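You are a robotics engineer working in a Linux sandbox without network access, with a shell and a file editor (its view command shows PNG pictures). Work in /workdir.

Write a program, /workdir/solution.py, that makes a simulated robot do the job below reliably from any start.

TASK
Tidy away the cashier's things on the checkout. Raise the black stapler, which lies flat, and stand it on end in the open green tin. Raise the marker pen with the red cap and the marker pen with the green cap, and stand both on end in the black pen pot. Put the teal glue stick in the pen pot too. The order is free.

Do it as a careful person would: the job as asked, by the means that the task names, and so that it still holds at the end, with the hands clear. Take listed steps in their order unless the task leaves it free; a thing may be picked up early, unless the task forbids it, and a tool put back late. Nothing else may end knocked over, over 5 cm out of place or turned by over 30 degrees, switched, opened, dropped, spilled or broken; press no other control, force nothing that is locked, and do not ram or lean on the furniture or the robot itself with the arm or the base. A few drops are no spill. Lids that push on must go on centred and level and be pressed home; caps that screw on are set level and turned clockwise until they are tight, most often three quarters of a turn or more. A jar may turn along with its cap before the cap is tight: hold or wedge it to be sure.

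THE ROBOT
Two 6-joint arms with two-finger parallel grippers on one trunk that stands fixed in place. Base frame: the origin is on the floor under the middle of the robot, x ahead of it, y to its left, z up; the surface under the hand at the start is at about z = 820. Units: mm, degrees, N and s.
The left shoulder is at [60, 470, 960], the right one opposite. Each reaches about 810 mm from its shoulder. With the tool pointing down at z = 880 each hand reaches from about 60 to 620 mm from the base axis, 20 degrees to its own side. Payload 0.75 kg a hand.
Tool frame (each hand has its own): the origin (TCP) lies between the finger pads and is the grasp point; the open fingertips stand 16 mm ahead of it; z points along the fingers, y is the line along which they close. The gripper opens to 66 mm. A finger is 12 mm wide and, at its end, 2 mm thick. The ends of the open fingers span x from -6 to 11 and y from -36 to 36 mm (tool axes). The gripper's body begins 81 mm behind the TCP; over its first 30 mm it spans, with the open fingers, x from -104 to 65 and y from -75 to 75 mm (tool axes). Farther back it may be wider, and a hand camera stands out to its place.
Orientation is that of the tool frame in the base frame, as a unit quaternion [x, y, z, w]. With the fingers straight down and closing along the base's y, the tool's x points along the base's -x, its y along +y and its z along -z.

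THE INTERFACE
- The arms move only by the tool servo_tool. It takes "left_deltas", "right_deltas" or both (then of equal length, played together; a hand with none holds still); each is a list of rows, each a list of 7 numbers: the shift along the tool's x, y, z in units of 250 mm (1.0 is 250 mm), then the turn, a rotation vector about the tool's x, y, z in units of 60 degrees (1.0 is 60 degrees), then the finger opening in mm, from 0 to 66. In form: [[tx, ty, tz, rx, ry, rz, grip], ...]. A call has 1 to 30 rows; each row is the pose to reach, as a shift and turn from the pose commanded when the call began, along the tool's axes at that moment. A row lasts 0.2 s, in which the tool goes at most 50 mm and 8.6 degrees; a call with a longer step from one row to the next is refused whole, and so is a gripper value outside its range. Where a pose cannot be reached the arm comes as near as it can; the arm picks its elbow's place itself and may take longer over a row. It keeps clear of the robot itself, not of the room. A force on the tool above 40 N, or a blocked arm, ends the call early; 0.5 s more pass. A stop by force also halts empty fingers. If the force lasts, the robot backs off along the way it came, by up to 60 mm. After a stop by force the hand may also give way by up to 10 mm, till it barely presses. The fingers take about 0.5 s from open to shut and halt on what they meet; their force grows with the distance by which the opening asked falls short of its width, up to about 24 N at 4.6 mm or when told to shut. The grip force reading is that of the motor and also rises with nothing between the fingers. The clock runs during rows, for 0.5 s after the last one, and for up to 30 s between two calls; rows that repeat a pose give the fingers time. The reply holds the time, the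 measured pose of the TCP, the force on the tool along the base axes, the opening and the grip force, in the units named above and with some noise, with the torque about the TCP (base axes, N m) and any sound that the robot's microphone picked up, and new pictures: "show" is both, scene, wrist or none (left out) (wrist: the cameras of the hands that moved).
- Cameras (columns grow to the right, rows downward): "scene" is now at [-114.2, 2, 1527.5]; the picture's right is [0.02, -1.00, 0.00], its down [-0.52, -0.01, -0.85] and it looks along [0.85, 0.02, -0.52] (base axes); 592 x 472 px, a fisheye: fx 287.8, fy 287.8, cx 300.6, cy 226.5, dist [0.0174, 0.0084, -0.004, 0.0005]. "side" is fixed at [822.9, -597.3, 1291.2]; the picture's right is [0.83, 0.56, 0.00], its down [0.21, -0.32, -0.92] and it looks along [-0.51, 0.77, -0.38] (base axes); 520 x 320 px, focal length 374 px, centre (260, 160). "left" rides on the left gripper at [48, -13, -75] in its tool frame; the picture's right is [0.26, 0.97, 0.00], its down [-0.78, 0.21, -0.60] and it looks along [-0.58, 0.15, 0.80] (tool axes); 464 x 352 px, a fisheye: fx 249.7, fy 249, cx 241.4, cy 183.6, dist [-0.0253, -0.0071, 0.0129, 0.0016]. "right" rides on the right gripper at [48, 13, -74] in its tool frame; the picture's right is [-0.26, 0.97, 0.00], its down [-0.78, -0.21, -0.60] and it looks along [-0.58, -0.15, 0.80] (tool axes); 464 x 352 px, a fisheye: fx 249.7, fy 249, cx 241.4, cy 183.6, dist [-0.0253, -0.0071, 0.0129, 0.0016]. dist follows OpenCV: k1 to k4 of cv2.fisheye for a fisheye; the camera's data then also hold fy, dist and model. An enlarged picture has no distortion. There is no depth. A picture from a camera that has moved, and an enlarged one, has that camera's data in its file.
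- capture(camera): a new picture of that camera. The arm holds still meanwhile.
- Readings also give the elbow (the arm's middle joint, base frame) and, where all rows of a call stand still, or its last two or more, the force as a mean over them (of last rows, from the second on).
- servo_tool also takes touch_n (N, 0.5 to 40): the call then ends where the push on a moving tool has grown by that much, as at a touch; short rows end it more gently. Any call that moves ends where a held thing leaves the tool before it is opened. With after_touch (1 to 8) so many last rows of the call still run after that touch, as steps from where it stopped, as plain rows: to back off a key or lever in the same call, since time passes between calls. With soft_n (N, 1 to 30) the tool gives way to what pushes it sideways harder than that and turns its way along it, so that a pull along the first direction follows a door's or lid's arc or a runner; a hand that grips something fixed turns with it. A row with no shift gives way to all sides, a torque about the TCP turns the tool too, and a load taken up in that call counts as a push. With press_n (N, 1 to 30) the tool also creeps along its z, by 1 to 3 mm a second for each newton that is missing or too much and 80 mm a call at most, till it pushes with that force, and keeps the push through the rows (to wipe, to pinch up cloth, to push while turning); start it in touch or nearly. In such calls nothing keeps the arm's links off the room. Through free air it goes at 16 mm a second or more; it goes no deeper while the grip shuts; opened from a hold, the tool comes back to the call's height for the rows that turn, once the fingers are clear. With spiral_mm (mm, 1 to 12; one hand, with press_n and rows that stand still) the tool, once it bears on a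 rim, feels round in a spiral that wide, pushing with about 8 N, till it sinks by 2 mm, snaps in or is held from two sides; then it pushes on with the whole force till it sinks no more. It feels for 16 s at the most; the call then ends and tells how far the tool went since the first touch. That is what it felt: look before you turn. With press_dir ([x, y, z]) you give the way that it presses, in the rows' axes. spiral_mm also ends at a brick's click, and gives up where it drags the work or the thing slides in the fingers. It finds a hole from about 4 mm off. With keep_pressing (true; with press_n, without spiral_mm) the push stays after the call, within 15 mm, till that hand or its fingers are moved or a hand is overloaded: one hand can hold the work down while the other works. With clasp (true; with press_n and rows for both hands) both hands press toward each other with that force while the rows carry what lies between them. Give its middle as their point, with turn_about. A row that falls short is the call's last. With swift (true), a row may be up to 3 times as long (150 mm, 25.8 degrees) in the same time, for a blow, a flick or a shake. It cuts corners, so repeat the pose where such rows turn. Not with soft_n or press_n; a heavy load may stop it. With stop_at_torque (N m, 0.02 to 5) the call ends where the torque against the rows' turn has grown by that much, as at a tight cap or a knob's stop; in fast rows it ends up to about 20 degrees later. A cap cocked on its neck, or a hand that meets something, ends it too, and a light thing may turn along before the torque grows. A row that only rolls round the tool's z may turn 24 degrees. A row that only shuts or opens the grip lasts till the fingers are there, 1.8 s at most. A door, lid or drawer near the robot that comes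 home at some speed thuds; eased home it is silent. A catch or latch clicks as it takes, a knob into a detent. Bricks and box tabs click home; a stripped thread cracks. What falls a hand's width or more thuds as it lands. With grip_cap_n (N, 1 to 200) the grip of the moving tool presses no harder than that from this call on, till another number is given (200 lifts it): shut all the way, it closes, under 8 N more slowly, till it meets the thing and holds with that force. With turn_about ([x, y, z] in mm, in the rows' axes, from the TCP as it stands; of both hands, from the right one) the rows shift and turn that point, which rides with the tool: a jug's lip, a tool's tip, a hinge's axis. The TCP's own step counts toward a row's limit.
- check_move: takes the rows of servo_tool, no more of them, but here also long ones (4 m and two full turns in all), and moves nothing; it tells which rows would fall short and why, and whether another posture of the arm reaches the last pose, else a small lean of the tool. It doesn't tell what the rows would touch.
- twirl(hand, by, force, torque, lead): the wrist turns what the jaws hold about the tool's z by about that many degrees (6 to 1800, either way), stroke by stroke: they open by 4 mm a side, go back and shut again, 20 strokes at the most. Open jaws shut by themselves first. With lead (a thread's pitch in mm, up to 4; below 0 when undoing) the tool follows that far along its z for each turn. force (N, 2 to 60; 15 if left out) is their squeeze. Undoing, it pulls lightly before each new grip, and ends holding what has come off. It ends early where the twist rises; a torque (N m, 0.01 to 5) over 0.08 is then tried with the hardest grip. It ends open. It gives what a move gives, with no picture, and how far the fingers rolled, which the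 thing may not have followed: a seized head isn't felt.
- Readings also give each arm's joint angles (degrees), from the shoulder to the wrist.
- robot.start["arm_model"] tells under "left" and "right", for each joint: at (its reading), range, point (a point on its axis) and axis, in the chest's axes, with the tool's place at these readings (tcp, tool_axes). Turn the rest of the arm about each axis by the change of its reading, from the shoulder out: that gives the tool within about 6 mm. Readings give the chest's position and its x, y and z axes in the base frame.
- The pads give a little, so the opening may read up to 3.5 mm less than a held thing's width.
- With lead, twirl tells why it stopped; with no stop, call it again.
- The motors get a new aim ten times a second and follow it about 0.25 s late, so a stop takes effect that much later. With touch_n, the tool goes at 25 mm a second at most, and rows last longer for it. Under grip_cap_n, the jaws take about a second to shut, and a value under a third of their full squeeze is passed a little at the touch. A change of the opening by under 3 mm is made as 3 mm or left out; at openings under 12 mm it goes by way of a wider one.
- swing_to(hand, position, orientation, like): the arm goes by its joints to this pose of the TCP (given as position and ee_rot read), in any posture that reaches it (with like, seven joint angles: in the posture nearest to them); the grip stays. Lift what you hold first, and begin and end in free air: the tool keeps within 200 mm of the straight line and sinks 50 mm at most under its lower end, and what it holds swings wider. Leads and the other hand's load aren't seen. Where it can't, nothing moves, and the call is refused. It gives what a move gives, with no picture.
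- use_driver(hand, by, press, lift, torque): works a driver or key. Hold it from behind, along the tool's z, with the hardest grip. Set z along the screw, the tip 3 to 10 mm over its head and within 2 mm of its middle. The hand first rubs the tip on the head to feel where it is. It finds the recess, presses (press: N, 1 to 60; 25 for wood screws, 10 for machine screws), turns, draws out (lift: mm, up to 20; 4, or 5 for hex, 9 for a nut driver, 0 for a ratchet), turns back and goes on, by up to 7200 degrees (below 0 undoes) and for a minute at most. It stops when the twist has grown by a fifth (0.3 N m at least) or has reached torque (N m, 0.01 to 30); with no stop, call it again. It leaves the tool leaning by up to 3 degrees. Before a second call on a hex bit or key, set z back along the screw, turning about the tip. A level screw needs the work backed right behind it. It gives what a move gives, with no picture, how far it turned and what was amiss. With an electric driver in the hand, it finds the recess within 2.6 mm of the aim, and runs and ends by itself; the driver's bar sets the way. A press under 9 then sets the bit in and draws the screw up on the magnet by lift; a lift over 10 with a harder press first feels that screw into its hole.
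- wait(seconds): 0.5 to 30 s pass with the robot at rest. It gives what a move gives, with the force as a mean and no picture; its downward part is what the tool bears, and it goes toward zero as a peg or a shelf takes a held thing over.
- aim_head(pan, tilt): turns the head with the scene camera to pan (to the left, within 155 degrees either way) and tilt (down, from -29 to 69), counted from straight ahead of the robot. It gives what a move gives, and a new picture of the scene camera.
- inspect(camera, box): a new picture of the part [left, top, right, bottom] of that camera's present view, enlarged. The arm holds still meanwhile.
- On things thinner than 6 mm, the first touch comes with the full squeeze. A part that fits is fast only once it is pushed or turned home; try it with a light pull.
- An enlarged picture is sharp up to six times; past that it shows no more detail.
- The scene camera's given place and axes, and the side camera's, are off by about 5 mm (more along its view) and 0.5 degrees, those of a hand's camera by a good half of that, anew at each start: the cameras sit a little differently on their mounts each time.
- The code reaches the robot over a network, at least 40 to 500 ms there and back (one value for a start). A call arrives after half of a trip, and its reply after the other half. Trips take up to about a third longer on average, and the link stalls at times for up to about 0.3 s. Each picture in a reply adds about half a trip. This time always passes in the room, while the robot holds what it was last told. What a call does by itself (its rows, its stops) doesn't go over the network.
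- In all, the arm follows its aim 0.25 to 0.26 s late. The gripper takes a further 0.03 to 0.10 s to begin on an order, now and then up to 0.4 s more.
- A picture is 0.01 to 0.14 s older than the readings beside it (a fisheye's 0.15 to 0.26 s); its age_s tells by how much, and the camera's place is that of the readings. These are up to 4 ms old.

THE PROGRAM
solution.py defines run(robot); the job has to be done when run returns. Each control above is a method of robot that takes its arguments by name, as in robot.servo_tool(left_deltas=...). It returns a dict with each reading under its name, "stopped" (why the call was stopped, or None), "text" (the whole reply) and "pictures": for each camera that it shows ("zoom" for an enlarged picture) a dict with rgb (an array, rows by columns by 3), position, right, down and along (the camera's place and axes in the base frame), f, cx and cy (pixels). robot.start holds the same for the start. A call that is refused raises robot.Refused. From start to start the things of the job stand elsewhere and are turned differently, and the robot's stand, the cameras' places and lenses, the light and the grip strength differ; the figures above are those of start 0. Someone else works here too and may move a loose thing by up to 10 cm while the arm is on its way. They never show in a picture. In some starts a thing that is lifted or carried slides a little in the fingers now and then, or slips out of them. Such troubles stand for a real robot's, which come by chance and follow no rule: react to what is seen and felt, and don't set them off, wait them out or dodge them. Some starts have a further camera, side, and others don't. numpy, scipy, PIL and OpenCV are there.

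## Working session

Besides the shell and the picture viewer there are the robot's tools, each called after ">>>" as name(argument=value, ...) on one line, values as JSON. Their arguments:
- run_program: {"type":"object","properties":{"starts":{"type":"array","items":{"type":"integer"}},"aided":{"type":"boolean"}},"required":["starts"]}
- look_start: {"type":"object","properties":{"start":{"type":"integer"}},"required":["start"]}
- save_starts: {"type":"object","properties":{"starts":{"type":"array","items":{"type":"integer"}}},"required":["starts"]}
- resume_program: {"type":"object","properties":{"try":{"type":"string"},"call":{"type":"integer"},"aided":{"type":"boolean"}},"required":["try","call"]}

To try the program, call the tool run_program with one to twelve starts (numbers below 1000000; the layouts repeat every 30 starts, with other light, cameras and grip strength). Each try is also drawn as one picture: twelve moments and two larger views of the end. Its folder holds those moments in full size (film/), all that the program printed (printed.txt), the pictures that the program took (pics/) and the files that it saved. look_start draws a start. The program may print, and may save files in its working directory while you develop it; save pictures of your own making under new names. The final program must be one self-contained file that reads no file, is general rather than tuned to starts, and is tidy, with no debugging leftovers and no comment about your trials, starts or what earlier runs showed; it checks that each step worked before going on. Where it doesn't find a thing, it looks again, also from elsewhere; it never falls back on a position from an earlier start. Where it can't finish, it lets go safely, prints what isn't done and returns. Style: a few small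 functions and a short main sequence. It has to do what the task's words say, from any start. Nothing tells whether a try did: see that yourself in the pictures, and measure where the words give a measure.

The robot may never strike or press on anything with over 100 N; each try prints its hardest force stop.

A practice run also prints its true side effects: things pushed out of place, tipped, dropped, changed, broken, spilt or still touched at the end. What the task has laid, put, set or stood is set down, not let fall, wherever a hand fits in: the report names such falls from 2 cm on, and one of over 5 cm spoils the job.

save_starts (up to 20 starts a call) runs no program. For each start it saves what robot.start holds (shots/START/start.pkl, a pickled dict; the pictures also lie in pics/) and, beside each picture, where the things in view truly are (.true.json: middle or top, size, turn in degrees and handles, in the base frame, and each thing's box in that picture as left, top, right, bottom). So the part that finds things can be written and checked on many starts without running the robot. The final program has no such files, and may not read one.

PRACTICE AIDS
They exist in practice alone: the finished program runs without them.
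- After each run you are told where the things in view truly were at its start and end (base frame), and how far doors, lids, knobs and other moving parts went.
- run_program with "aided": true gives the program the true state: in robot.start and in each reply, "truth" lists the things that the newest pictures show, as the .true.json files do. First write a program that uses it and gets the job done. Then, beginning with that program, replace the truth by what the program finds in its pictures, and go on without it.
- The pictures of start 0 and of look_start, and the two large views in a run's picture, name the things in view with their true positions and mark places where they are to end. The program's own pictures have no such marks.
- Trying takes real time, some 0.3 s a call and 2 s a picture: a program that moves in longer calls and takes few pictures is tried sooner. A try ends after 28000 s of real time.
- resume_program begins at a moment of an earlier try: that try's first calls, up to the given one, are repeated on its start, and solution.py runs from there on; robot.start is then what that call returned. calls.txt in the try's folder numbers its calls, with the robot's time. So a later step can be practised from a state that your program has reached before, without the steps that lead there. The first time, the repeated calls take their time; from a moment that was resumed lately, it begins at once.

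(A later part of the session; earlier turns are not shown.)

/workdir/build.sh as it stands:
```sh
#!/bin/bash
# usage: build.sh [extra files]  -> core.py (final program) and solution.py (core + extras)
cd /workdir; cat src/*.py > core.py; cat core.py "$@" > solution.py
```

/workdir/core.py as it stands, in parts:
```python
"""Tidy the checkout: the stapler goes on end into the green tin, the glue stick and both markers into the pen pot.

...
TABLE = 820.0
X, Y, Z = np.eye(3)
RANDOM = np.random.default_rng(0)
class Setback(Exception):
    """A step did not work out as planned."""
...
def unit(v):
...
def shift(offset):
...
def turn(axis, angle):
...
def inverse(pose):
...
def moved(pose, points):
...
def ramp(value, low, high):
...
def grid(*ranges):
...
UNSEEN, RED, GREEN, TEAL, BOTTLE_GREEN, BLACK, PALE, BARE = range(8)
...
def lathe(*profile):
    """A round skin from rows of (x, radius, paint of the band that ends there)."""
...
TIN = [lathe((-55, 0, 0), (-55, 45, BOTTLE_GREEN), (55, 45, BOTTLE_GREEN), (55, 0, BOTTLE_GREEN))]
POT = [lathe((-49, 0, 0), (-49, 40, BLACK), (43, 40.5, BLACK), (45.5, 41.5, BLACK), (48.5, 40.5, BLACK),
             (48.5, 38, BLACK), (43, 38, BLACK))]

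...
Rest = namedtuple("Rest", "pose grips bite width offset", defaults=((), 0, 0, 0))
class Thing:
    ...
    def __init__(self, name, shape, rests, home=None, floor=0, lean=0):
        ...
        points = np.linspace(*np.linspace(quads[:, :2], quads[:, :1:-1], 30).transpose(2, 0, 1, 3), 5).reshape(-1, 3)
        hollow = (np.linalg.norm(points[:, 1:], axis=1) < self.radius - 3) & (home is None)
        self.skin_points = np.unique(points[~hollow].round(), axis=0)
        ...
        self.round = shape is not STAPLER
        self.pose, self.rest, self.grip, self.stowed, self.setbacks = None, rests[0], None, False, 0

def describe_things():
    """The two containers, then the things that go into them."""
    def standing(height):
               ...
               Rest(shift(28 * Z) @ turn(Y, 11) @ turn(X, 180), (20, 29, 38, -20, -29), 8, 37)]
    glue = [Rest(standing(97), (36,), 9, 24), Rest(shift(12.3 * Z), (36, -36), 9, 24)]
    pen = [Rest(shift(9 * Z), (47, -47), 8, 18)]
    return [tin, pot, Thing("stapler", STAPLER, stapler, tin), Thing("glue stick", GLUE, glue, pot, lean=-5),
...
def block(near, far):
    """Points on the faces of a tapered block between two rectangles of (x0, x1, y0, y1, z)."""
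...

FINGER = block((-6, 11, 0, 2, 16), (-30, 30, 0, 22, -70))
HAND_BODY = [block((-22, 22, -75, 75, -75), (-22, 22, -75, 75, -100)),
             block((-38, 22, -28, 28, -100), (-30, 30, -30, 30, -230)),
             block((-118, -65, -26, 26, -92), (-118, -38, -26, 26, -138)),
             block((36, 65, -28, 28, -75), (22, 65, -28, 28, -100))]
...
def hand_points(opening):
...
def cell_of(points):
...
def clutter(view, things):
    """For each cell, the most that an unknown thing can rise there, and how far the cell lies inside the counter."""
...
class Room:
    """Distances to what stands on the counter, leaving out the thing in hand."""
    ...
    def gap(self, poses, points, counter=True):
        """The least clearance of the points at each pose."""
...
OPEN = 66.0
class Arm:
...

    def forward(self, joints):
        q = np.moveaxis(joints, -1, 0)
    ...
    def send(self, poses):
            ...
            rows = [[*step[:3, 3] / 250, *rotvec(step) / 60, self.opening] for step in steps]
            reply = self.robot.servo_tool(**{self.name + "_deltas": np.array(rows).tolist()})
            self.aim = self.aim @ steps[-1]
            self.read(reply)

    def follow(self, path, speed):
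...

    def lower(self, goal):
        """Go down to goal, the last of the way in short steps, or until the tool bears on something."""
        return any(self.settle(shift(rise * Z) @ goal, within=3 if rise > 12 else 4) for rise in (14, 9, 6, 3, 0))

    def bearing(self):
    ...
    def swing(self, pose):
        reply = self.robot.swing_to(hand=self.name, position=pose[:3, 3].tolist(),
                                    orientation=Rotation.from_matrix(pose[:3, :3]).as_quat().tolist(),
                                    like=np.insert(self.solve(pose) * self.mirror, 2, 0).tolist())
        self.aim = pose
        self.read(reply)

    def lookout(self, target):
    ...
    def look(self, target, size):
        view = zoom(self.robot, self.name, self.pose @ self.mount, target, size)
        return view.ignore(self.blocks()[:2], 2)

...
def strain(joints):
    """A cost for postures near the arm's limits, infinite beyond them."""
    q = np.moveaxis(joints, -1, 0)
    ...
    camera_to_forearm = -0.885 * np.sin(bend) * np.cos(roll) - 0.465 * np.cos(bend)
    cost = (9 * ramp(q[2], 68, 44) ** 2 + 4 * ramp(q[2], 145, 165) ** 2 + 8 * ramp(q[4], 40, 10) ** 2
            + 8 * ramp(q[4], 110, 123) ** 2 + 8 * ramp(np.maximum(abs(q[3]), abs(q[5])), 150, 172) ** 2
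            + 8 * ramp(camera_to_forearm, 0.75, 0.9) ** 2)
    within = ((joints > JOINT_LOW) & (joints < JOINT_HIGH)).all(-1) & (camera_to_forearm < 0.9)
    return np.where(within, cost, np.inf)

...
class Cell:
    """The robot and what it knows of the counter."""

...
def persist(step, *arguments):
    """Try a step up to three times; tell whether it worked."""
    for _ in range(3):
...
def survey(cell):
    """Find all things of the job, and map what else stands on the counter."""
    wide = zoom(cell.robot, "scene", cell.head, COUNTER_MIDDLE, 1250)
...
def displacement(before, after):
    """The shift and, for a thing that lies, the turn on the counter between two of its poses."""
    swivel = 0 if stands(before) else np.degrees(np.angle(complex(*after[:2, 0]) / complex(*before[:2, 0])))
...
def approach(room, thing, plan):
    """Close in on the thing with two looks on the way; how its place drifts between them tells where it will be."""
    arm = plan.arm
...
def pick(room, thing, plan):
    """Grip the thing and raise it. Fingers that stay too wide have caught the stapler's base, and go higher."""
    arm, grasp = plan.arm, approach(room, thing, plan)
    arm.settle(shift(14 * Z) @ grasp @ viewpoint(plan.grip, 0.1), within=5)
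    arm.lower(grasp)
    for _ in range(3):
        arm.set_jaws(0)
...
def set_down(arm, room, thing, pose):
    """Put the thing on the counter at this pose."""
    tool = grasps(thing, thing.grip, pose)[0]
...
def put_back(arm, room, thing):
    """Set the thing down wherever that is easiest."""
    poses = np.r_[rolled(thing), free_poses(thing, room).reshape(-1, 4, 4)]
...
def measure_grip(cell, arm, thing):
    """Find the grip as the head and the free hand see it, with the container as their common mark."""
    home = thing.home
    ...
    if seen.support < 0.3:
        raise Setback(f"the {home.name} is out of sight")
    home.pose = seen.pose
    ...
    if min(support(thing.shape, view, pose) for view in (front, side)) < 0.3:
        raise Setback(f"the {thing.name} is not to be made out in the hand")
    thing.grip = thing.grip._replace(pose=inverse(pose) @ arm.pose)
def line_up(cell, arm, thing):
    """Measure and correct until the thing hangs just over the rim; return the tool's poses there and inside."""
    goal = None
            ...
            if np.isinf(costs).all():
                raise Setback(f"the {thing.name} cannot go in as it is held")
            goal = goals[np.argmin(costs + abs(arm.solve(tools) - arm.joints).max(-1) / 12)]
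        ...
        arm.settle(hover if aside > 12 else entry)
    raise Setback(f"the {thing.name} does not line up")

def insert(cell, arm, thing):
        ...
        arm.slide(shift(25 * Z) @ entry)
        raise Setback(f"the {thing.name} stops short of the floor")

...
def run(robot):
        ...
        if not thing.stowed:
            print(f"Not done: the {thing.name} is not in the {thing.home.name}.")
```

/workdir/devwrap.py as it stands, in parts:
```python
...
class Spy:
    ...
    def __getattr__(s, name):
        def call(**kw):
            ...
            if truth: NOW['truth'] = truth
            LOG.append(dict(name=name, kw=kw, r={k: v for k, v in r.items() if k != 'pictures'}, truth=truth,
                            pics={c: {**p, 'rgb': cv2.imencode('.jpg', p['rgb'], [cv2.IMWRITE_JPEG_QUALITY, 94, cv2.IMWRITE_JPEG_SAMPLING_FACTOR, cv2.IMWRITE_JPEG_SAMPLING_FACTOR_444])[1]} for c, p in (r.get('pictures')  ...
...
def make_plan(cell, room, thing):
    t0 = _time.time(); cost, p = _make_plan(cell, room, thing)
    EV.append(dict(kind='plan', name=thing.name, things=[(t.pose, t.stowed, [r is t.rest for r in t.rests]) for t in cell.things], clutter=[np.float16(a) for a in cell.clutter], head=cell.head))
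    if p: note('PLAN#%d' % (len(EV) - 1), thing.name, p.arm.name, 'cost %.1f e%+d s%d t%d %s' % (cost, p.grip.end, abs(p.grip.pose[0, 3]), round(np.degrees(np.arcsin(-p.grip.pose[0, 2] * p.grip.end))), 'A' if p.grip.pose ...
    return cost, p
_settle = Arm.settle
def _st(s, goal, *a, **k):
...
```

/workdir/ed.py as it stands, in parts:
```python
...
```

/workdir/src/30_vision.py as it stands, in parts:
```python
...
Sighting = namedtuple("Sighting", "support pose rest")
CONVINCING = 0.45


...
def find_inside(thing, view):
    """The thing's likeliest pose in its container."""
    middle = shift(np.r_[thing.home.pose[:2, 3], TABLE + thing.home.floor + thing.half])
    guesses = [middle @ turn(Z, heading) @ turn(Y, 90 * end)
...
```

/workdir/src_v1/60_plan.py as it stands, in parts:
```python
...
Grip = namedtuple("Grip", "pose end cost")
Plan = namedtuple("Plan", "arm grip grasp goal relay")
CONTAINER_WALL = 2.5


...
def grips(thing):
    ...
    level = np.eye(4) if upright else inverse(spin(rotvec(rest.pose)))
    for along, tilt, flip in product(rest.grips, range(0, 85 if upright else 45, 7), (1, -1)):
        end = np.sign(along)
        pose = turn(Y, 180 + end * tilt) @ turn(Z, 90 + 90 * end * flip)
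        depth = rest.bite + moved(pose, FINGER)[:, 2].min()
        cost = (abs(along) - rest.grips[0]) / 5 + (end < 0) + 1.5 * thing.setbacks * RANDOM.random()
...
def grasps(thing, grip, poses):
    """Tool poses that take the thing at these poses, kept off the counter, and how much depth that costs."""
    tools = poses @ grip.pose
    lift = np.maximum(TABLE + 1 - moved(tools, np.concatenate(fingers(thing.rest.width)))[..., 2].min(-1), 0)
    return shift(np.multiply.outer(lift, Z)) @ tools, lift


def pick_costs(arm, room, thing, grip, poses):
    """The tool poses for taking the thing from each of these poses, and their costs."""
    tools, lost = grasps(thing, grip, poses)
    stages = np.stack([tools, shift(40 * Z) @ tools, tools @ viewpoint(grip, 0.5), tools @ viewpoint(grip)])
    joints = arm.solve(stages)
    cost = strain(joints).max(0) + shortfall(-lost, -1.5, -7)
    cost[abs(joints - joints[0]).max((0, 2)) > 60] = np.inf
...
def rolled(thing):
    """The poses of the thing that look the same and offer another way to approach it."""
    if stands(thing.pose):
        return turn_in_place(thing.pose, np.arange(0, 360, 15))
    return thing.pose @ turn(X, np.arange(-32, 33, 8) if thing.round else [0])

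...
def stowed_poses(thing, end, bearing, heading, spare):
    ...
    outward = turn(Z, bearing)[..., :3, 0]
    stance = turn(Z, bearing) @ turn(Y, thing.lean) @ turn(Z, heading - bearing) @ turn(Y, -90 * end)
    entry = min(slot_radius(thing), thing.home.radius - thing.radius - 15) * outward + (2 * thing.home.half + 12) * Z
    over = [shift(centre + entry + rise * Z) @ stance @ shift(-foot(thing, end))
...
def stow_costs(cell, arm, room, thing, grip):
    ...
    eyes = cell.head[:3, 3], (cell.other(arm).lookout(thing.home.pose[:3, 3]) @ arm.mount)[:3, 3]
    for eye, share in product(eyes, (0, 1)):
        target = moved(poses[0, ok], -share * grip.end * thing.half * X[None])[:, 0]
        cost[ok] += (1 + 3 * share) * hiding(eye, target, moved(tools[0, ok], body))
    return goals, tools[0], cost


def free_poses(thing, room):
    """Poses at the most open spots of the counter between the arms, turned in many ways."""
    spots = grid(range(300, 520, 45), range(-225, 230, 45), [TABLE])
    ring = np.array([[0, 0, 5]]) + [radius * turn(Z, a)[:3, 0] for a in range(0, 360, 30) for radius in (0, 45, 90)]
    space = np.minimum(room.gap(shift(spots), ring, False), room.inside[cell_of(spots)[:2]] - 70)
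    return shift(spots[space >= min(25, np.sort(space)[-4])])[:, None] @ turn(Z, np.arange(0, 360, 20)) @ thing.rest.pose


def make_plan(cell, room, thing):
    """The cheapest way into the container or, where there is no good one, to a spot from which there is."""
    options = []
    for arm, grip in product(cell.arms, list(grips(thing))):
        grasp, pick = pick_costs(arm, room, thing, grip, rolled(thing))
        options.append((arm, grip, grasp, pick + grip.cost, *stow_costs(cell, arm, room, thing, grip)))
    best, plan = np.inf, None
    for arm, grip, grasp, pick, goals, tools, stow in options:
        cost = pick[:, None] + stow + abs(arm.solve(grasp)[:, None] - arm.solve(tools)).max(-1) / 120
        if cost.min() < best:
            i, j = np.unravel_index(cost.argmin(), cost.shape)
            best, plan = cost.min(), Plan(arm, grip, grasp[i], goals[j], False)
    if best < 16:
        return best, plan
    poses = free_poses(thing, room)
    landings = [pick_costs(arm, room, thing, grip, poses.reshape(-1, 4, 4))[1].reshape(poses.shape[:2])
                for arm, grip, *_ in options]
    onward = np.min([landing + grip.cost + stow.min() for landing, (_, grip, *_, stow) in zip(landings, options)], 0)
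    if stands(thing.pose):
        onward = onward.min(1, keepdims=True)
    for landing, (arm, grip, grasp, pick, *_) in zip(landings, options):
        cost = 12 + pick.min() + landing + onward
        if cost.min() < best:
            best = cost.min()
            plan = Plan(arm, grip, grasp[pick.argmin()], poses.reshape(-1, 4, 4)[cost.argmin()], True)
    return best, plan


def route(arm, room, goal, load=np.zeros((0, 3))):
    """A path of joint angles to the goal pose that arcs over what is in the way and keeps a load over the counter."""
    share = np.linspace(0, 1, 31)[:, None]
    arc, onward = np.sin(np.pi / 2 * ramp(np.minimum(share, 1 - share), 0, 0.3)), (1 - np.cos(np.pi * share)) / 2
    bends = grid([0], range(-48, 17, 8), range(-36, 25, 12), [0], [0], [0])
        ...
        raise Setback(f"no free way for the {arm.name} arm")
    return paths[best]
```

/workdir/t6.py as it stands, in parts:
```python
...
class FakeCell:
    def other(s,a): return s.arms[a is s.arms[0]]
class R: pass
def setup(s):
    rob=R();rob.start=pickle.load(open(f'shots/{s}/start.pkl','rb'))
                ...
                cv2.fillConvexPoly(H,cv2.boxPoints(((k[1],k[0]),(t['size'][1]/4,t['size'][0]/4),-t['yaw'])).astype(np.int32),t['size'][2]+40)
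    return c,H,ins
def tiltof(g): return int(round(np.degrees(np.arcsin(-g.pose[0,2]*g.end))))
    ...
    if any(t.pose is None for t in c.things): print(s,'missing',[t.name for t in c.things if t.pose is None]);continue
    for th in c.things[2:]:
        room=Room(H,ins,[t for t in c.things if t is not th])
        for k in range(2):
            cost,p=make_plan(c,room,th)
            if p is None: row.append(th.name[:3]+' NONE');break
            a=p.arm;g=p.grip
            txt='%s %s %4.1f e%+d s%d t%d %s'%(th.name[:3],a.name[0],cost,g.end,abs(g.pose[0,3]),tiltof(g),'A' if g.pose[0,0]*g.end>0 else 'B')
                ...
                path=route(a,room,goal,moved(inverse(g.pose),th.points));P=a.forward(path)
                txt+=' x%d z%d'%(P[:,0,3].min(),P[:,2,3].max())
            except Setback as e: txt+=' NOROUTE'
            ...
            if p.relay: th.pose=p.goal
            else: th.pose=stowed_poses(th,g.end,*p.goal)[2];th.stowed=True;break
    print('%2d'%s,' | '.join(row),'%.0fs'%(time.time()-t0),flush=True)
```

```bash
cd /workdir; python3 - <<'E'
from ed import sub
sub(20,'''POT = [lathe((-49, 0, 0), (-49, 40, BLACK), (43, 40.5, BLACK), (45.5, 41.5, BLACK), (48.5, 40.5, BLACK),
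             (48.5, 38, BLACK), (43, 38, BLACK))]''',
'''POT = [lathe((-49, 0, 0), (-49, 40.3, BLACK), (-41, 40.3, BLACK), (-41, 0, BLACK)),
       lathe((43, 40.5, 0), (45.5, 41.5, BLACK), (48.5, 40.5, BLACK), (48.5, 38, BLACK), (43, 38, BLACK))]''')
sub(20,'< self.radius - 3) & (home is None)','< self.radius - 4) & (home is None)')
sub(20,'''    glue = [Rest(standing(97), (36,), 9, 24), Rest(shift(12.3 * Z), (36, -36), 9, 24)]
    pen = [Rest(shift(9 * Z), (47, -47), 8, 18)]''','''    glue = [Rest(standing(97), (36,), 10, 24), Rest(shift(12.3 * Z), (36, -36), 11, 24)]
    pen = [Rest(shift(9 * Z), (47, -47), 8, 18)]''')
sub(20,'''FINGER = block((-6, 11, 0, 2, 16), (-30, 30, 0, 22, -70))
''','''FINGER = block((-6, 11, 0, 2, 16), (-30, 30, 0, 22, -70))
FINGERTIP = FINGER[FINGER[:, 2] > 15]
''')
# vision
sub(30,'''    """The thing's likeliest pose in its container."""
''','''    """The thing's likeliest pose in its container. A black thing shows only where it stands out of it."""
    if not thing.round:
        view.maps[view.cover([moved(thing.home.pose, thing.home.points)], 4)] = np.nan
''')
# arm
sub(50,'''    def forward(self, joints):''','''    def command(self, tool, aim, **arguments):
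        try:
            reply = tool(**arguments)
        except self.robot.Refused as refusal:
            raise Setback(refusal) from refusal
        self.aim = aim
        self.read(reply)

    def forward(self, joints):''')
sub(50,'''            reply = self.robot.servo_tool(**{self.name + "_deltas": np.array(rows).tolist()})
            self.aim = self.aim @ steps[-1]
            self.read(reply)
''','''            self.command(self.robot.servo_tool, self.aim @ steps[-1], **{self.name + "_deltas": np.array(rows).tolist()})
''')
sub(50,'''    def lower(self, goal):
        """Go down to goal, the last of the way in short steps, or until the tool bears on something."""
        return any(self.settle(shift(rise * Z) @ goal, within=3 if rise > 12 else 4) for rise in (14, 9, 6, 3, 0))
''','''    def lower(self, goal, beyond=0):
        """Go down to goal and beyond, the last of the way in short steps; ease off where the tool comes to bear."""
        for rise in (14, *range(9, -1 - beyond, -3)):
            if rise < (self.pose - goal)[2, 3] and self.settle(shift(rise * Z) @ goal, within=3 if rise > 9 else 4):
                return self.send(shift([4 * Z]) @ self.aim)
''')
sub(50,'''        reply = self.robot.swing_to(hand=self.name, position=pose[:3, 3].tolist(),
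                                    orientation=Rotation.from_matrix(pose[:3, :3]).as_quat().tolist(),
                                    like=np.insert(self.solve(pose) * self.mirror, 2, 0).tolist())
        self.aim = pose
        self.read(reply)
''','''        self.command(self.robot.swing_to, pose, hand=self.name, position=pose[:3, 3].tolist(),
                     orientation=Rotation.from_matrix(pose[:3, :3]).as_quat().tolist(),
                     like=np.insert(self.solve(pose) * self.mirror, 2, 0).tolist())
''')
sub(50,'view.ignore(self.blocks()[:2], 2)','view.ignore(self.blocks()[:2], 3)')
sub(50,'''    """A cost for postures near the arm's limits, infinite beyond them."""''',
'''    """A cost for postures near the arm's limits, infinite beyond them. In a stretched arm, friction reads as force."""''')
sub(50,'''    cost = (9 * ramp(q[2], 68, 44) ** 2 +''','''    friction = (11 + 1 / np.maximum(np.sin(bend), 0.1)) / np.sin(np.radians(q[2] - 11) / 2)
    cost = (14 * ramp(friction, 24, 44) ** 2 +''')
sub(50,'(camera_to_forearm < 0.9)\n','(camera_to_forearm < 0.9) & (friction < 47)\n')
sub(50,'8 * ramp(q[4], 40, 10) ** 2','6 * ramp(q[4], 35, 10) ** 2')
# plan
sub(60,'''Plan = namedtuple("Plan", "arm grip grasp goal relay")
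CONTAINER_WALL = 2.5
''','''Plan = namedtuple("Plan", "cost thing room arm grip grasp goal relay", defaults=[None] * 5)
CONTAINER_WALL = 4
''')
sub(60,'range(0, 85 if upright else 45, 7)','range(-7, 85 if upright else 45, 7)')
sub(60,'moved(pose, FINGER)','moved(pose, FINGERTIP)')
sub(60,'''    """Tool poses that take the thing at these poses, kept off the counter, and how much depth that costs."""''',
'''    """Tool poses that take the thing at these poses, kept off the counter."""''')
sub(60,'@ tools, lift\n','@ tools\n')
sub(60,'tools, lost = grasps','tools = grasps')
sub(60,'shortfall(-lost, -1.5, -7)','shortfall(-abs(tools[:, 2, 1]), 0.05, -0.55) * (1 if thing.round else 4)')
sub(60,'''    """The poses of the thing that look the same and offer another way to approach it."""''',
'''    """The poses of the thing that the fingers take for the same, and that offer another way to approach it."""''')
sub(60,'if thing.round else [0])','if thing.round else np.arange(-16, 17, 8))')
sub(60,'''@ turn(Z, heading - bearing) @ turn(Y, -90 * end)
''','''@ turn(Z, heading - bearing) @ turn(Y, -90) @ turn(Z, 90 - 90 * end)
''')
sub(60,'thing.home.radius - thing.radius - 15','thing.home.radius - thing.radius - 16')
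sub(60,'''    for eye, share in product(eyes, (0, 1)):
        target = moved(poses[0, ok], -share * grip.end * thing.half * X[None])[:, 0]
        cost[ok] += (1 + 3 * share) * hiding(eye, target, moved(tools[0, ok], body))
''','''    for eye, (depth, weight) in product(eyes, [(0, 1), (thing.half, 4), (thing.half + 60, 4)]):
        cost[ok] += weight * hiding(eye, poses[0, ok, :3, 3] - depth * Z, moved(tools[0, ok], body[::3]))
''')
s=open('src/60_plan.py').read();a=s.index('def free_poses');b=s.index('def route')
s=s[:a]+'''def free_poses(thing, room):
    """A choice of poses on the counter between the arms that leave room around the thing."""
    spots = grid(range(280, 530, 30), range(-330, 331, 30), [TABLE])
    poses = (shift(spots)[:, None] @ turn(Z, np.arange(0, 360, 20)) @ thing.rest.pose).reshape(-1, 4, 4)
    inside = room.inside[cell_of(moved(poses, thing.points))[:2]].min(1)
    free = poses[(room.gap(poses, thing.points, False) > 30) & (inside > 40)]
    return free[np.argsort(abs(free[:, 1, 3]) + RANDOM.uniform(0, 900, len(free)))[:500]]


def make_plan(cell, thing):
    """The cheapest way into the container or, where there is no good one, to a spot from which there is."""
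    room, options = cell.room(without=thing), []
    plan = Plan(np.inf, thing, room)
    for arm, grip in product(cell.arms, list(grips(thing))):
        grasp, pick = pick_costs(arm, room, thing, grip, rolled(thing))
        goals, tools, stow = stow_costs(cell, arm, room, thing, grip)
        cost = grip.cost + pick[:, None] + stow + abs(arm.solve(grasp)[:, None] - arm.solve(tools)).max(-1) / 120
        if cost.min() < plan.cost:
            i, j = np.unravel_index(cost.argmin(), cost.shape)
            plan = Plan(cost.min(), thing, room, arm, grip, grasp[i], goals[j], False)
        if np.isfinite(min(pick.min(), stow.min())):
            options.append((arm, grip, grasp[pick.argmin()], grip.cost + pick.min(), grip.cost + stow.min()))
    return plan if plan.cost < 16 else min([plan, *relays(thing, room, options)], key=lambda plan: plan.cost)


def relays(thing, room, options):
    """For each way to take the thing, the plan to set it down where the rest of the job costs least."""
    poses = free_poses(thing, room)
    if not options or not len(poses):
        return
    landings = [pick_costs(arm, room, thing, grip, poses)[1] for arm, grip, *_ in options]
    onward = np.min([landing + stow for landing, (*_, stow) in zip(landings, options)], 0)
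    if stands(thing.pose):
        onward = np.where((poses[:, None, :2, 3] == poses[:, :2, 3]).all(-1), onward, np.inf).min(1)
    for landing, (arm, grip, grasp, pick, _) in zip(landings, options):
        cost = 10 + pick + landing + onward
        yield Plan(cost.min(), thing, room, arm, grip, grasp, poses[cost.argmin()], True)


'''+s[b:]
open('src/60_plan.py','w').write(s)
E
cat > src/70_job.py <<'E'
# ---------------------------------------------------------------- looking round

COUNTER_MIDDLE = np.array([450, 0, TABLE + 30])
COUNTER_SPOTS = grid(range(200, 800, 7), range(-760, 761, 7))


class Cell:
    """The robot and what it knows of the counter."""

    def __init__(self, robot):
        self.robot, self.things, self.clutter = robot, describe_things(), None
        self.arms = [Arm(robot, "left"), Arm(robot, "right")]
        for arm in self.arms:
            persist(arm.swing, arm.rest)
        self.head = camera_pose(robot.aim_head(pan=0, tilt=45)["pictures"]["scene"])

    def other(self, arm):
        return self.arms[arm is self.arms[0]]

    def look(self, target, size):
        view = zoom(self.robot, "scene", self.head, target, size)
        return view.ignore([part for arm in self.arms for part in arm.blocks()], 6)

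    def room(self, without=None):
        return Room(*self.clutter, [t for t in self.things if t is not without and t.pose is not None])


def persist(step, *arguments):
    """Try a step up to three times; tell whether it worked."""
    for _ in range(3):
        try:
            step(*arguments)
            return True
        except Setback as setback:
            print(f"Setback: {setback}.")
    return False


def distance(pose, other):
    return np.linalg.norm((pose - other)[:3, 3])


def sightings(look, thing):
    """Ever wider searches: where the thing was, which is favoured, then all over the counter and in its container."""
    def at(pose):
        return find_near(thing, look(pose[:3, 3], 360), pose[:3, 3])

    def at_home():
        return find_inside(thing, look(thing.home.pose[:3, 3] + 30 * Z, 360))

    if thing.pose is not None:
        seen = at_home() if thing.stowed else at(thing.pose)
        yield seen._replace(support=seen.support + 0.25 * (thing.stowed or distance(seen.pose, thing.pose) < 12))
    wide = look(COUNTER_MIDDLE, 1250)
    for poses in zip(*[likely_poses(thing.shape, rest.pose, wide, COUNTER_SPOTS, 4) for rest in thing.rests[:2]]):
        yield from map(at, poses)
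    if thing.home and thing.home.pose is not None and not thing.stowed:
        yield at_home()


def search(look, thing):
    best = Sighting(0, None, None)
    for seen in sightings(look, thing):
        best = best_of([best, seen])
        if best.support > CERTAIN:
            break
    return best


def locate(cell, thing):
    """Look for the thing from the head and, failing that, from each hand."""
    seen = search(cell.look, thing)
    for arm in cell.arms:
        if seen.support < CONVINCING and persist(arm.swing, arm.lookout(COUNTER_MIDDLE + 100 * X)):
            seen = search(arm.look, thing)
            persist(arm.swing, arm.rest)
    thing.found = seen.support >= CONVINCING
    thing.stowed = thing.found and seen.rest is None
    if thing.found:
        thing.pose, thing.rest = seen.pose, seen.rest


def survey(cell):
    """Find all things of the job, and map what else stands on the counter."""
    for thing in cell.things:
        locate(cell, thing)
    cell.clutter = clutter(zoom(cell.robot, "scene", cell.head, COUNTER_MIDDLE, 1250), cell.things)


# ---------------------------------------------------------------- handling

def displacement(before, after):
    """The shift and, for a thing that lies, the turn on the counter between two of its poses."""
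    swivel = 0 if stands(before) else np.degrees(np.angle(complex(*after[:2, 0]) / complex(*before[:2, 0])))
    return shift(after[:3, 3]) @ turn(Z, swivel) @ shift(-before[:3, 3])


def spot(arm, thing, guess, spread, least):
    """The thing as the hand's camera sees it."""
    view = arm.look(guess[:3, 3], 330)
    pose = fit(thing.shape, [view], guess, spread)
    seen = Sighting(support(thing.shape, view, pose), pose, thing.rest)
    if seen.support < least:
        raise Setback(f"the {thing.name} is not where it was")
    return seen


def approach(plan):
    """Close in on the thing with two looks on the way; how its place drifts between them tells where it will be."""
    arm, thing = plan.arm, plan.thing
    arm.opening = opening_for(thing)
    arm.follow(route(arm, plan.room, plan.grasp @ viewpoint(plan.grip)), 45)
    far, start = spot(arm, thing, thing.pose, [12, 12, 6, 2, 2, 3], PLAUSIBLE + 0.1), arm.pose
    arm.settle(displacement(thing.pose, far.pose) @ plan.grasp @ viewpoint(plan.grip, 0.45), within=5)
    near = spot(arm, thing, far.pose, [3, 3, 2, 1, 1, 1], far.support - 0.3)
    drift, way = (near.pose - far.pose)[:3, 3], unit((arm.pose - start)[:3, 3])
    return shift(0.7 * (drift - way * (drift @ way))) @ displacement(thing.pose, near.pose) @ plan.grasp


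def pick(plan):
    """Grip the thing and raise it.

    Beside a round thing that lies, the fingertips feel for the counter. Fingers that stay too wide have caught the
    stapler's base, and go higher.
    """
    arm, thing, grasp = plan.arm, plan.thing, approach(plan)
    arm.settle(shift(14 * Z) @ grasp @ viewpoint(plan.grip, 0.1), within=5)
    arm.lower(grasp)
    if thing.round and not stands(thing.pose):
        arm.set_jaws(thing.rest.width + 14)
        arm.lower(grasp, beyond=12)
    for _ in range(3):
        arm.set_jaws(0)
        excess = arm.width - thing.rest.width
        if abs(excess) < 5:
            thing.grip = plan.grip
            return arm.slide(shift(40 * Z) @ arm.pose)
        arm.set_jaws(opening_for(thing))
        if excess < 0:
            break
        arm.settle(shift(6 * Z) @ arm.pose)
    raise Setback(f"the fingers missed the {thing.name}")


def carry(plan, tool):
    plan.arm.follow(route(plan.arm, plan.room, tool, moved(inverse(plan.thing.grip.pose), plan.thing.points)), 35)


def set_down(plan, pose):
    """Put the thing on the counter at this pose."""
    arm, thing = plan.arm, plan.thing
    tool = grasps(thing, thing.grip, pose)
    carry(plan, shift(50 * Z) @ tool)
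    arm.lower(tool, beyond=24)
    arm.set_jaws(opening_for(thing))
    thing.pose = pose
    arm.slide(arm.pose @ viewpoint(thing.grip, 0.6))


def put_back(plan):
    """Set the thing down wherever that is easiest."""
    arm, thing = plan.arm, plan.thing
    poses = np.r_[[thing.pose], free_poses(thing, plan.room)]
    tools, costs = pick_costs(arm, plan.room, thing, thing.grip, poses)
    set_down(plan, poses[np.argmin(costs + abs(arm.solve(tools) - arm.joints).max(-1) / 30)])


def track(container, view):
    """Bring the container's place up to date where the picture shows it; tell how far it has moved."""
    seen, before = find_near(container, view, container.pose[:3, 3]), container.pose
    if seen.support > (PLAUSIBLE if distance(seen.pose, before) < 12 else CONVINCING - 0.08):
        container.pose = seen.pose
    return distance(container.pose, before)


def measure_grip(cell, arm, thing):
    """Find the grip as the head and the free hand see it, with the container as their common mark."""
    if not arm.holds():
        raise Setback(f"the {thing.name} has slipped out")
    home, tool = thing.home, arm.pose
    target = (home.pose + tool)[:3, 3] / 2
    views = front, side = cell.look(target, 380), cell.other(arm).look(target, 440)
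    track(home, front)
    side.move(home.pose @ inverse(fit(home.shape, [side], home.pose, [5, 5, 5, 2.5, 2.5, 2.5], side.eye)))
    if support(home.shape, side.ignore(arm.blocks(), 6), home.pose) < PLAUSIBLE:
        raise Setback(f"the {home.name} is out of sight")
    poses = [fit(thing.shape, views, guess, [8, 8, 8, 6, 6, 6], tool[:3, 3])
             for guess in tool @ inverse(thing.grip.pose) @ turn(Z, [0] if thing.round else [0, 180])]
    seen = best_of(Sighting(np.mean([support(thing.shape, view, pose) for view in views]), pose, None) for pose in poses)
    if seen.support < PLAUSIBLE + 0.1:
        raise Setback(f"the {thing.name} is not to be made out in the hand")
    thing.grip = Grip(inverse(seen.pose) @ tool, np.sign(seen.pose[2, 0]), 0)


def choose_slot(cell, plan):
    """The best goal in the container that is near at hand and within reach with the grip as measured."""
    arm, thing = plan.arm, plan.thing
    goals, _, costs = stow_costs(cell, arm, plan.room, thing, plan.grip)
    joints = arm.solve(stowed_poses(thing, thing.grip.end, *goals.T) @ thing.grip.pose)
    costs += strain(joints).max(0) + abs(joints[0] - arm.joints).max(-1) / 12
    if np.isinf(costs).all():
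        raise Setback(f"the {thing.name} cannot go in as it is held")
    return goals[np.argmin(costs + 2 * thing.setbacks * RANDOM.random(len(costs)))]


def line_up(cell, plan):
    """Measure and correct until the thing hangs just over the rim; return the tool's poses there and inside."""
    arm, thing, goal = plan.arm, plan.thing, None
    for _ in range(6):
        measure_grip(cell, arm, thing)
        plan = plan._replace(room=cell.room(without=thing))
        goal = choose_slot(cell, plan) if goal is None else goal
        hover, entry, inside = stowed_poses(thing, thing.grip.end, *goal) @ thing.grip.pose
        load = moved(inverse(thing.grip.pose), thing.points)
        off = moved(entry, load) - moved(arm.pose, load)
        aside = np.linalg.norm(off[:, :2], axis=1).max()
        if aside < 6.5 and abs(off[:, 2]).max() < 12:
            return entry, inside
        if aside > 35:
            carry(plan, hover)
            goal = None
        arm.settle(hover if aside > 12 else entry)
    raise Setback(f"the {thing.name} does not line up")


def insert(cell, plan):
    """Lower the thing to the container's floor and let go. Whatever happens, the hand comes up the way it went in."""
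    arm, thing, home = plan.arm, plan.thing, plan.thing.home
    entry, inside = line_up(cell, plan)
    try:
        arm.settle(entry)
        if not arm.settle(shift(-28 * Z) @ entry, within=4, speed=8):
            arm.lower(inside)
        pose = arm.pose @ inverse(thing.grip.pose)
        if moved(pose, thing.points)[:, 2].min() > TABLE + home.floor + 15:
            thing.setbacks += 1
            raise Setback(f"the {thing.name} stops short of the floor")
        if track(home, cell.look(home.pose[:3, 3], 380)) > 30:
            raise Setback(f"the {home.name} has been moved")
        arm.set_jaws(min(1.25 * arm.width + 7, OPEN))
        thing.pose, thing.stowed = pose, True
    finally:
        persist(arm.settle, shift(20 * Z) @ entry if arm.holds() else entry @ shift(-35 * Z), 10)


def stow(cell, plan):
    """Carry the thing over its container and, with the free hand looking on, stand it in there."""
    thing, helper = plan.thing, cell.other(plan.arm)
    carry(plan, stowed_poses(thing, thing.grip.end, *plan.goal)[0] @ thing.grip.pose)
    persist(helper.swing, helper.lookout(thing.home.pose[:3, 3]))
    persist(insert, cell, plan)


def park(arm, room):
    if room.gap(arm.pose, hand_points(arm.width)) < 20:
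        persist(arm.slide, shift(20 * Z) @ arm.pose @ shift(-30 * Z))
    if distance(arm.pose, arm.rest) > 40:
        arm.opening = OPEN
        arm.follow(route(arm, room, arm.rest), 45)
        arm.swing(arm.rest)


def attempt(cell, plan):
    """Carry out a plan. It ends with nothing in the hands and both arms out of the way."""
    try:
        pick(plan)
        if plan.relay:
            set_down(plan, plan.goal)
        else:
            stow(cell, plan)
    except Setback as setback:
        print(f"Setback: {setback}.")
    if plan.arm.holds():
        persist(put_back, plan._replace(room=cell.room(without=plan.thing)))
    for arm in plan.arm, cell.other(plan.arm):
        persist(park, arm, cell.room())


def next_plan(cell):
    """A plan for the biggest thing that is not too hard to move; things that gave trouble wait for the others."""
    plans = [Plan(np.inf, None, None)]
    for thing in sorted(cell.things, key=lambda thing: thing.setbacks // 3):
        if thing.home and thing.found and thing.home.found and not thing.stowed and thing.setbacks < 8:
            plans.append(make_plan(cell, thing))
            if plans[-1].cost < 40:
                break
    return min(plans, key=lambda plan: plan.cost)


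def run(robot):
    cell = Cell(robot)
    survey(cell)
    while np.isfinite((plan := next_plan(cell)).cost):
        attempt(cell, plan)
        plan.thing.setbacks += 1
        survey(cell)
    for thing in cell.things:
        if thing.home and not thing.stowed:
            print(f"Not done: the {thing.name} is not in the {thing.home.name}.")
E
python3 - <<'E'
from ed import sub
sub(30,'CONVINCING = 0.45\n','PLAUSIBLE, CONVINCING, CERTAIN = 0.3, 0.5, 0.68\n')
sub(20,"self.pose, self.rest, self.grip, self.stowed, self.setbacks = None, rests[0], None, False, 0","self.pose, self.rest, self.grip = None, rests[0], None\n        self.found, self.stowed, self.setbacks = False, False, 0")
s=open('t6.py').read()
s=s.replace('''    def other(s,a): return s.arms[a is s.arms[0]]
''','''    def other(s,a): return s.arms[a is s.arms[0]]
    room=Cell.room
''').replace('''    return c,H,ins''','''    c.clutter=H,ins
    return c,H,ins''').replace('''    for th in c.things[2:]:
        room=Room(H,ins,[t for t in c.things if t is not th])
        for k in range(2):
            cost,p=make_plan(c,room,th)
            if p is None: row.append(th.name[:3]+' NONE');break
''','''    for t in c.things: t.found=True
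    if 1:
        for k in range(8):
            if all(t.stowed for t in c.things[2:]): break
            p=next_plan(c);cost,th,room=p[:3]
            if np.isinf(cost): row.append('NONE');break
''').replace('th.stowed=True;break','th.stowed=True').replace("txt+=' x%d z%d'%(P[:,0,3].min(),P[:,2,3].max())","txt+=' r%d'%abs(np.degrees(np.arcsin(p.grasp[2,1]))).round()")
open('t6.py','w').write(s)
s=open('devwrap.py').read()
s=s.replace('def make_plan(cell, room, thing):','def make_plan(cell, thing):').replace('cost, p = _make_plan(cell, room, thing)','p = _make_plan(cell, thing); cost = p.cost').replace("    if p: note('PLAN","    if not np.isfinite(cost): note('NOPLAN#%d' % (len(EV) - 1), thing.name)\n    else: note('PLAN").replace('    return cost, p\n','    return p\n')
open('devwrap.py','w').write(s)
E
./build.sh devwrap.py; python3 --version; (python3 t6.py $(seq 0 14) > /tmp/a1.txt 2>&1 & python3 t6.py $(seq 15 29) > /tmp/a2.txt 2>&1; wait); cat /tmp/a1.txt /tmp/a2.txt | sed 's/ s36//; s/ s47//g; s/ d-1//g; s/ r0//g'
```

```text
Python 3.13.15
 0 sta l  4.6 e-1 s20 t14 A | glu r  6.8 e+1 t63 B | red r  2.6 e+1 t35 A | gre l  1.8 e+1 t21 A 6s
 1 sta r 16.5 e+1 s20 t28 A r8 | glu r  1.0 e+1 t70 A | red r  2.2 e-1 t21 A | gre l  3.5 e+1 t14 B d8 11s
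 2 sta r 10.9 e+1 s20 t21 A r8 | glu r  5.4 e+1 t56 A d8 | red r  4.5 e+1 t28 A r16 | gre l 11.0 e-1 t0 B d8 6s
 3 sta l  1.9 e+1 s20 t35 B | glu r  3.0 e+1 t63 B | red r  6.7 e+1 t21 A r24 | gre l  3.7 e+1 t14 A r8 7s
 4 sta l  4.4 e+1 s29 t14 B | glu r 11.6 e+1 t42 A d8 | red r  2.9 e-1 t28 A r8 | gre l  4.1 e+1 t21 A r8 7s
 5 sta l 11.0 e-1 s29 t14 B | glu r  3.2 e+1 t70 B | red r  7.7 e+1 t7 B r24 | gre l  2.5 e-1 t21 A 8s
 6 sta l  7.1 e-1 s20 t14 A | glu r  3.0 e+1 t63 B | red r  1.6 e+1 t7 B | gre l  1.5 e+1 t28 A 7s
 7 sta l 16.3 e-1 s29 t21 A r8 | glu r  3.9 e+1 t63 A | red r 12.5 e-1 t28 A r16 | gre l  2.1 e+1 t21 A 9s
 8 sta l  3.0 e-1 s20 t14 A | glu r  2.8 e+1 t63 B | gre l  2.2 e+1 t14 A | NONE 12s
 9 sta l  6.1 e+1 s20 t28 A | glu r  4.7 e+1 t63 A | red r  5.2 e-1 t0 B | gre l  2.1 e+1 t21 A 7s
10 sta r 11.8 e+1 s29 t28 A r8 | glu r  5.6 e+1 t63 A | red r  1.0 e+1 t21 A | gre l  3.4 e+1 t21 A 5s
11 sta l  1.6 e+1 s20 t21 A | glu r  3.4 e+1 t70 B | red r  1.8 e-1 t21 A | gre l  3.2 e-1 t21 A 7s
12 sta l 13.3 e+1 s38 t0 B | glu r  3.0 e+1 t70 A | red r  2.2 e-1 t21 A | gre l  2.1 e+1 t21 A 8s
13 sta r 11.9 e-1 s38 t35 A r8 | glu r  3.1 e+1 t63 B | red r  2.2 e+1 t21 A | gre l  3.3 e-1 t21 A 6s
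14 sta r  3.7 e-1 s20 t21 A | glu r  2.9 e+1 t70 A | red r  0.7 e+1 t28 A | gre r  7.5 e-1 t35 A r8 7s
15 sta l  1.9 e+1 s20 t14 A | glu r  2.9 e+1 t63 B | red r  3.9 e+1 t28 A r16 | gre l  2.1 e+1 t21 A 8s
16 sta l  1.8 e-1 s20 t28 A | glu r 13.6 e+1 t21 B RELAY | glu l  3.6 e+1 s36 t77 B | red r  4.5 e+1 t14 A | gre l  2.5 e+1 t28 A r8 11s
17 sta l  5.0 e+1 s20 t14 A | glu r  8.7 e+1 t56 A d8 | red r  5.3 e-1 t21 A r16 | gre l  4.7 e+1 t14 A d8 7s
18 sta r  0.6 e+1 s20 t35 B | glu r  2.8 e+1 t70 A | red r 12.2 e-1 t35 A r8 | gre l  5.9 e-1 t21 A 8s
19 sta l 12.9 e+1 s20 t28 A RELAY | sta r  2.9 e+1 s20 t35 B | glu r  2.8 e+1 t63 B | red r  2.4 e-1 t28 A | gre l  6.4 e+1 t0 B 11s
20 sta l 12.2 e+1 s20 t35 A RELAY | sta r  2.2 e+1 s20 t28 A | glu r  1.2 e+1 t70 A | red r  1.5 e+1 t7 B | gre l  3.5 e+1 t21 A 11s
21 sta r  1.5 e+1 s20 t42 A | glu r  4.4 e+1 t63 A | red r  2.2 e-1 t21 A | gre l  1.3 e+1 t21 A 7s
22 sta l 29.9 e-1 s29 t-7 B d8 | glu r  3.2 e+1 t63 B | red r  9.6 e+1 t0 B r24 | gre l  2.5 e+1 t21 A 6s
23 sta l  2.7 e+1 s20 t28 B | glu l  8.7 e+1 t49 A | red l  0.9 e+1 t28 A | gre l  4.5 e-1 t28 B 6s
24 sta l  8.4 e+1 s29 t14 B r8 | glu r  2.9 e+1 t70 A | red r 11.0 e-1 t21 A r32 | gre l  3.7 e+1 t7 B d8 7s
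25 sta l 17.6 e+1 s20 t42 A RELAY | sta r  8.1 e-1 s20 t21 A | glu r  4.0 e+1 t63 A d8 | red r  1.8 e-1 t28 A | gre l  3.1 e+1 t28 A 11s
26 sta l 11.6 e+1 s20 t21 A RELAY | sta r  1.6 e+1 s20 t28 A | glu r  2.9 e+1 t63 B | red r  3.6 e+1 t21 A r8 | gre l  3.5 e+1 t21 A 11s
27 sta l 17.0 e+1 s38 t-7 B r8 | glu r  5.3 e+1 t63 B | red r  3.4 e-1 t7 B r8 | gre l  3.5 e+1 t7 B 11s
28 sta r  2.8 e-1 s20 t28 A | glu r  0.9 e+1 t70 A | red r  5.0 e+1 t21 A | gre r  4.1 e+1 t35 A 6s
29 sta r 17.1 e-1 s20 t28 A r8 | glu r  3.6 e+1 t70 A | red r  1.2 e+1 t21 A | gre l  2.6 e-1 t28 A 9s
```

```bash
cd /workdir; cat > b2.py <<'E'
# head search benchmark on logged pictures
from vt import *
from st import *
import sys,collections
run=sys.argv[1];D=collections.defaultdict(list);TH={t.name:t for t in describe_things()}
for s in starts(run):
    LOG,EV=load(run,s);first=[k for k,e in enumerate(EV) if e['kind']=='plan'][0]
    T=truthposes(layout(s))
    for k,e in enumerate(EV):
        th=TH[e['name']]
        if e['kind']=='find' and k<first:
            f=find_near(th,evview(LOG,e['views'][0]),e['centre']);t=T.get(e['name'].replace('green tin','tin'))
            if t is None: continue
            ok=np.linalg.norm((f.pose-t)[:2,3])<30
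            D[e['name'],bool(ok)].append(int(f.support*100))
            if ok and f.pose[:3,0]@t[:3,0]<.95: print('flip',s,k,e['name'])
        if e['kind']=='inside' and k>len(EV)-16:
            th.home.pose=e['home'];f=find_inside(th,evview(LOG,e['views'][0]));D['in '+e['name'],True].append(int(f.support*100))
        if e['kind']=='find' and k<first and th.home is None and e['sup'][0]>.33:
            for t in TH.values():
                if t.home is th and k%2==0: th.pose=e['pose'];D['in '+t.name,False].append(int(100*find_inside(t,evview(LOG,e['views'][0])).support))
        if e['kind']=='fit' and len(e['views'])==1 and th.home:
            v=evview(LOG,e['views'][0]);p=fit(th.shape,[v],e['guess'],e['spread']);D['wrist '+e['name'],e['spread'][0]>5].append(int(100*support(th.shape,v,p)))
for k in sorted(D): print(k,sorted(D[k]) if 'wrist' not in k[0] else D[k])
E
time python3 b2.py 016; python3 - <<'E'
from t7 import *
c,H,ins=setup(8);c.things[2].pose=c.things[3].pose=c.things[5].pose=None;th=c.things[4];table(c,c.room(th),th)
print([(t['name'],t['centre'],t['size']) for t in layout(8) if 'centre' in t and np.linalg.norm(np.array(t['centre'][:2])-th.pose[:2,3])<220])
E
```

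```text
('glue stick', False) [3, 4, 7, 11]
('glue stick', True) [82, 83, 84, 86, 87, 87, 87, 87, 88, 88, 88, 88, 89, 90, 90, 90]
('green marker', True) [74, 76, 83, 83, 85, 86, 87, 87, 87, 88, 88, 88, 88, 89, 89, 89, 89, 90, 90, 91]
('green tin', False) [20]
('green tin', True) [52, 58, 63, 63, 76, 77, 77, 78, 78, 79, 79, 80, 80, 82, 82, 88, 88]
('in glue stick', False) [9, 9, 10, 10, 10, 10, 10, 10, 11, 11]
('in glue stick', True) [63, 64, 79, 82, 84, 87]
('in green marker', False) [5, 5, 5, 5, 5, 5, 5, 5, 6, 6]
('in green marker', True) [37, 48, 60]
('in red marker', False) [5, 5, 5, 5, 5, 6, 6, 24, 27, 30]
('in red marker', True) [62, 62, 63, 66, 69, 73, 76, 77, 81]
('in stapler', False) [0, 0, 0, 0, 0, 0, 0, 0, 0]
('in stapler', True) [0, 64, 85, 87, 89, 91, 92, 93]
('pen pot', False) [4, 5, 6, 7, 10, 10]
('pen pot', True) [52, 57, 62, 62, 64, 65, 73, 75, 75, 76, 77, 78, 79, 80]
('red marker', False) [30]
('red marker', True) [71, 72, 75, 76, 79, 79, 80, 80, 80, 80, 81, 82, 83, 83, 83, 84, 85, 85, 85]
('stapler', True) [74, 75, 83, 84, 84, 84, 85, 85, 85, 86, 89, 90, 91, 91, 91, 92, 92, 92, 95, 96]
('wrist glue stick', False) [86, 100, 79, 87, 81, 92, 80, 83, 87, 85, 86, 87, 80, 85]
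('wrist glue stick', True) [82, 92, 78, 87, 96, 97, 82, 87, 87, 88, 86, 87, 84, 83]
('wrist green marker', False) [85, 85, 86, 80, 35, 55, 57, 54, 81, 81, 85, 80, 65, 88, 61]
('wrist green marker', True) [71, 77, 81, 83, 56, 67, 61, 55, 83, 81, 87, 83, 65, 86, 60]
('wrist red marker', False) [73, 69, 82, 78, 81, 79, 81, 77, 84, 78, 78]
('wrist red marker', True) [79, 68, 82, 80, 87, 82, 83, 77, 82, 84, 78]
('wrist stapler', False) [88, 62, 2, 80, 80, 81, 91, 84, 75, 84, 41, 67, 68, 84]
('wrist stapler', True) [74, 71, 87, 86, 87, 88, 82, 80, 80, 92, 85, 85, 81, 84]
l  47 A  - / -   - /10   - /4    - /0    - /0    - /-0   - /0    - /4  
l  47 B  - /3    - /1    - /1    - /1    - /1    - /1    - /2    - /4  
l -47 A  - / -   - /10   - /4    - /0    - /0    - /-0   - /0    - /4  
l -47 B  - /3    - /1    - /1    - /1    - /1    - /1    - /2    - /4  
r  47 A  - / -   - /10   - /3    - /-0   - /-0   - /-0   - /-0   - /-0 
r  47 B  - /3    - /1    - /1    - /1    - /1    - /0    - /-0   - /-0 
r -47 A  - / -   - /10   - /3    - /-0   - /-0   - /-0   - /-0   - /-0 
r -47 B  - /3    - /1    - /1    - /1    - /1    - /0    - /-0   - /-0 
[('marker pen', [634.0, -151.0, 829.0], [135.0, 20.0, 18.0]), ('glue stick', [497.0, -286.0, 868.0], [25.0, 24.0, 97.0]), ('coffee tin', [555.0, -4.0, 875.0], [90.0, 90.0, 110.0]), ('pepper sauce bottle', [641.0, -289.0, 902.0], [68.0, 65.0, 165.0])]
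real	2m12.276s
user	2m12.040s
sys	0m0.304s
```

```bash
cd /workdir; python3 - <<'E'
from t7 import *
c,H,ins=setup(8);c.things[2].pose=c.things[3].pose=c.things[5].pose=None;th=c.things[4];room=c.room(th);arm=c.arms[1]
print([(t['name'],t.get('centre',t.get('top')),t.get('size')) for t in layout(8) if np.linalg.norm(np.array(t.get('centre',t.get('top'))[:2])-th.pose[:2,3])<330])
for g in list(grips(th))[2:32:5]:
    tools=grasps(th,g,rolled(th));stages = np.stack([tools, shift(40 * Z) @ tools, tools @ viewpoint(g, 0.5), tools @ viewpoint(g)])
    j=arm.solve(stages);print(g.end,tiltof(g),strain(j).max(0)[[0,1,-2,-1]],room.gap(stages,hand_points(48),False).min(0)[[0,-1]],room.gap(stages,np.concatenate(HAND_BODY)).min(0)[[0,-1]],j[:,-1,2],j[:,0,2],j[0,0])
E
```

```text
[('grounds tin', [555.0, -4.0, 824.0], [63.0, 63.0]), ('pot of pens', [338.0, -139.0, 824.0], [55.0, 55.0]), ('marker pen', [634.0, -151.0, 829.0], [135.0, 20.0, 18.0]), ('glue stick', [497.0, -286.0, 868.0], [25.0, 24.0, 97.0]), ('pen pot', [338.0, -139.0, 869.0], [80.0, 80.0, 98.0]), ('coffee tin', [555.0, -4.0, 875.0], [90.0, 90.0, 110.0]), ('pepper sauce bottle', [641.0, -289.0, 902.0], [68.0, 65.0, 165.0])]
1 0 [ 2.1 14.   inf  inf] [ 2.  12.4] [ 2.  12.4] [11.2 11.2 11.2 11.2] [59.5 57.1 69.5 76.2] [ 34.4  49.7  59.5  -6.2  39.2 101.1]
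1 14 [4.3 inf inf inf] [-2. -2.] [-2. -2.] [11.2 11.2 11.2 11.2] [54.4 51.9 65.7 73.5] [ 39.2  52.8  54.4 -27.9  47.6 -59.3]
1 35 [inf inf inf inf] [-2. -2.] [-2. -2.] [11.2 11.2 11.2 11.2] [34.3 31.5 43.3 47. ] [ 45.2  65.2  34.3 -46.5  69.8 131.2]
-1 -7 [ 1.5 12.1  inf  inf] [-2. 42.] [-2. 42.] [11.2 11.2 11.2 11.2] [61.5 59.2 68.7 73.2] [ 27.1  48.7  61.5 -11.4  38.4  99.1]
-1 14 [2.3 inf inf inf] [-2. 14.] [-2. 14.] [11.2 11.2 11.2 11.2] [58.6 56.3 68.  74.2] [  19.5   50.5   58.6   26.3   43.8 -116.2]
-1 28 [ 7. inf inf inf] [-2. -2.] [-2. -2.] [11.2 11.2 11.2 11.2] [50.3 48.2 62.2 70.2] [15.1 56.4 50.3 42.1 55.9 51. ]
```

```bash
cd /workdir; python3 - <<'E'
from ed import sub
sub(20,'(47, -47), 8, 18','(47, -47, 20, -20), 8, 18')
sub(20,'(36, -36), 11, 24','(36, -36, 10, -10), 11, 24')
sub(60,'(abs(along) - rest.grips[0]) / 5','abs(abs(along) - rest.grips[0]) / 5')
sub(30,'0.3, 0.5, 0.68','0.3, 0.47, 0.68')
sub(70,'CONVINCING - 0.08','CONVINCING - 0.05')
E
./build.sh devwrap.py; python3 t6.py 8 24 | sed 's/ d-1//g; s/ r0//g'
```

```text
 8 sta l  3.0 e-1 s20 t14 A | glu r  2.8 e+1 s36 t63 B | gre l  2.2 e+1 s47 t14 A | NONE 14s
24 sta l  8.4 e+1 s29 t14 B r8 | glu r  2.9 e+1 s36 t70 A | red r 11.0 e-1 s47 t21 A r32 | gre l  3.7 e+1 s47 t7 B d8 9s
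```

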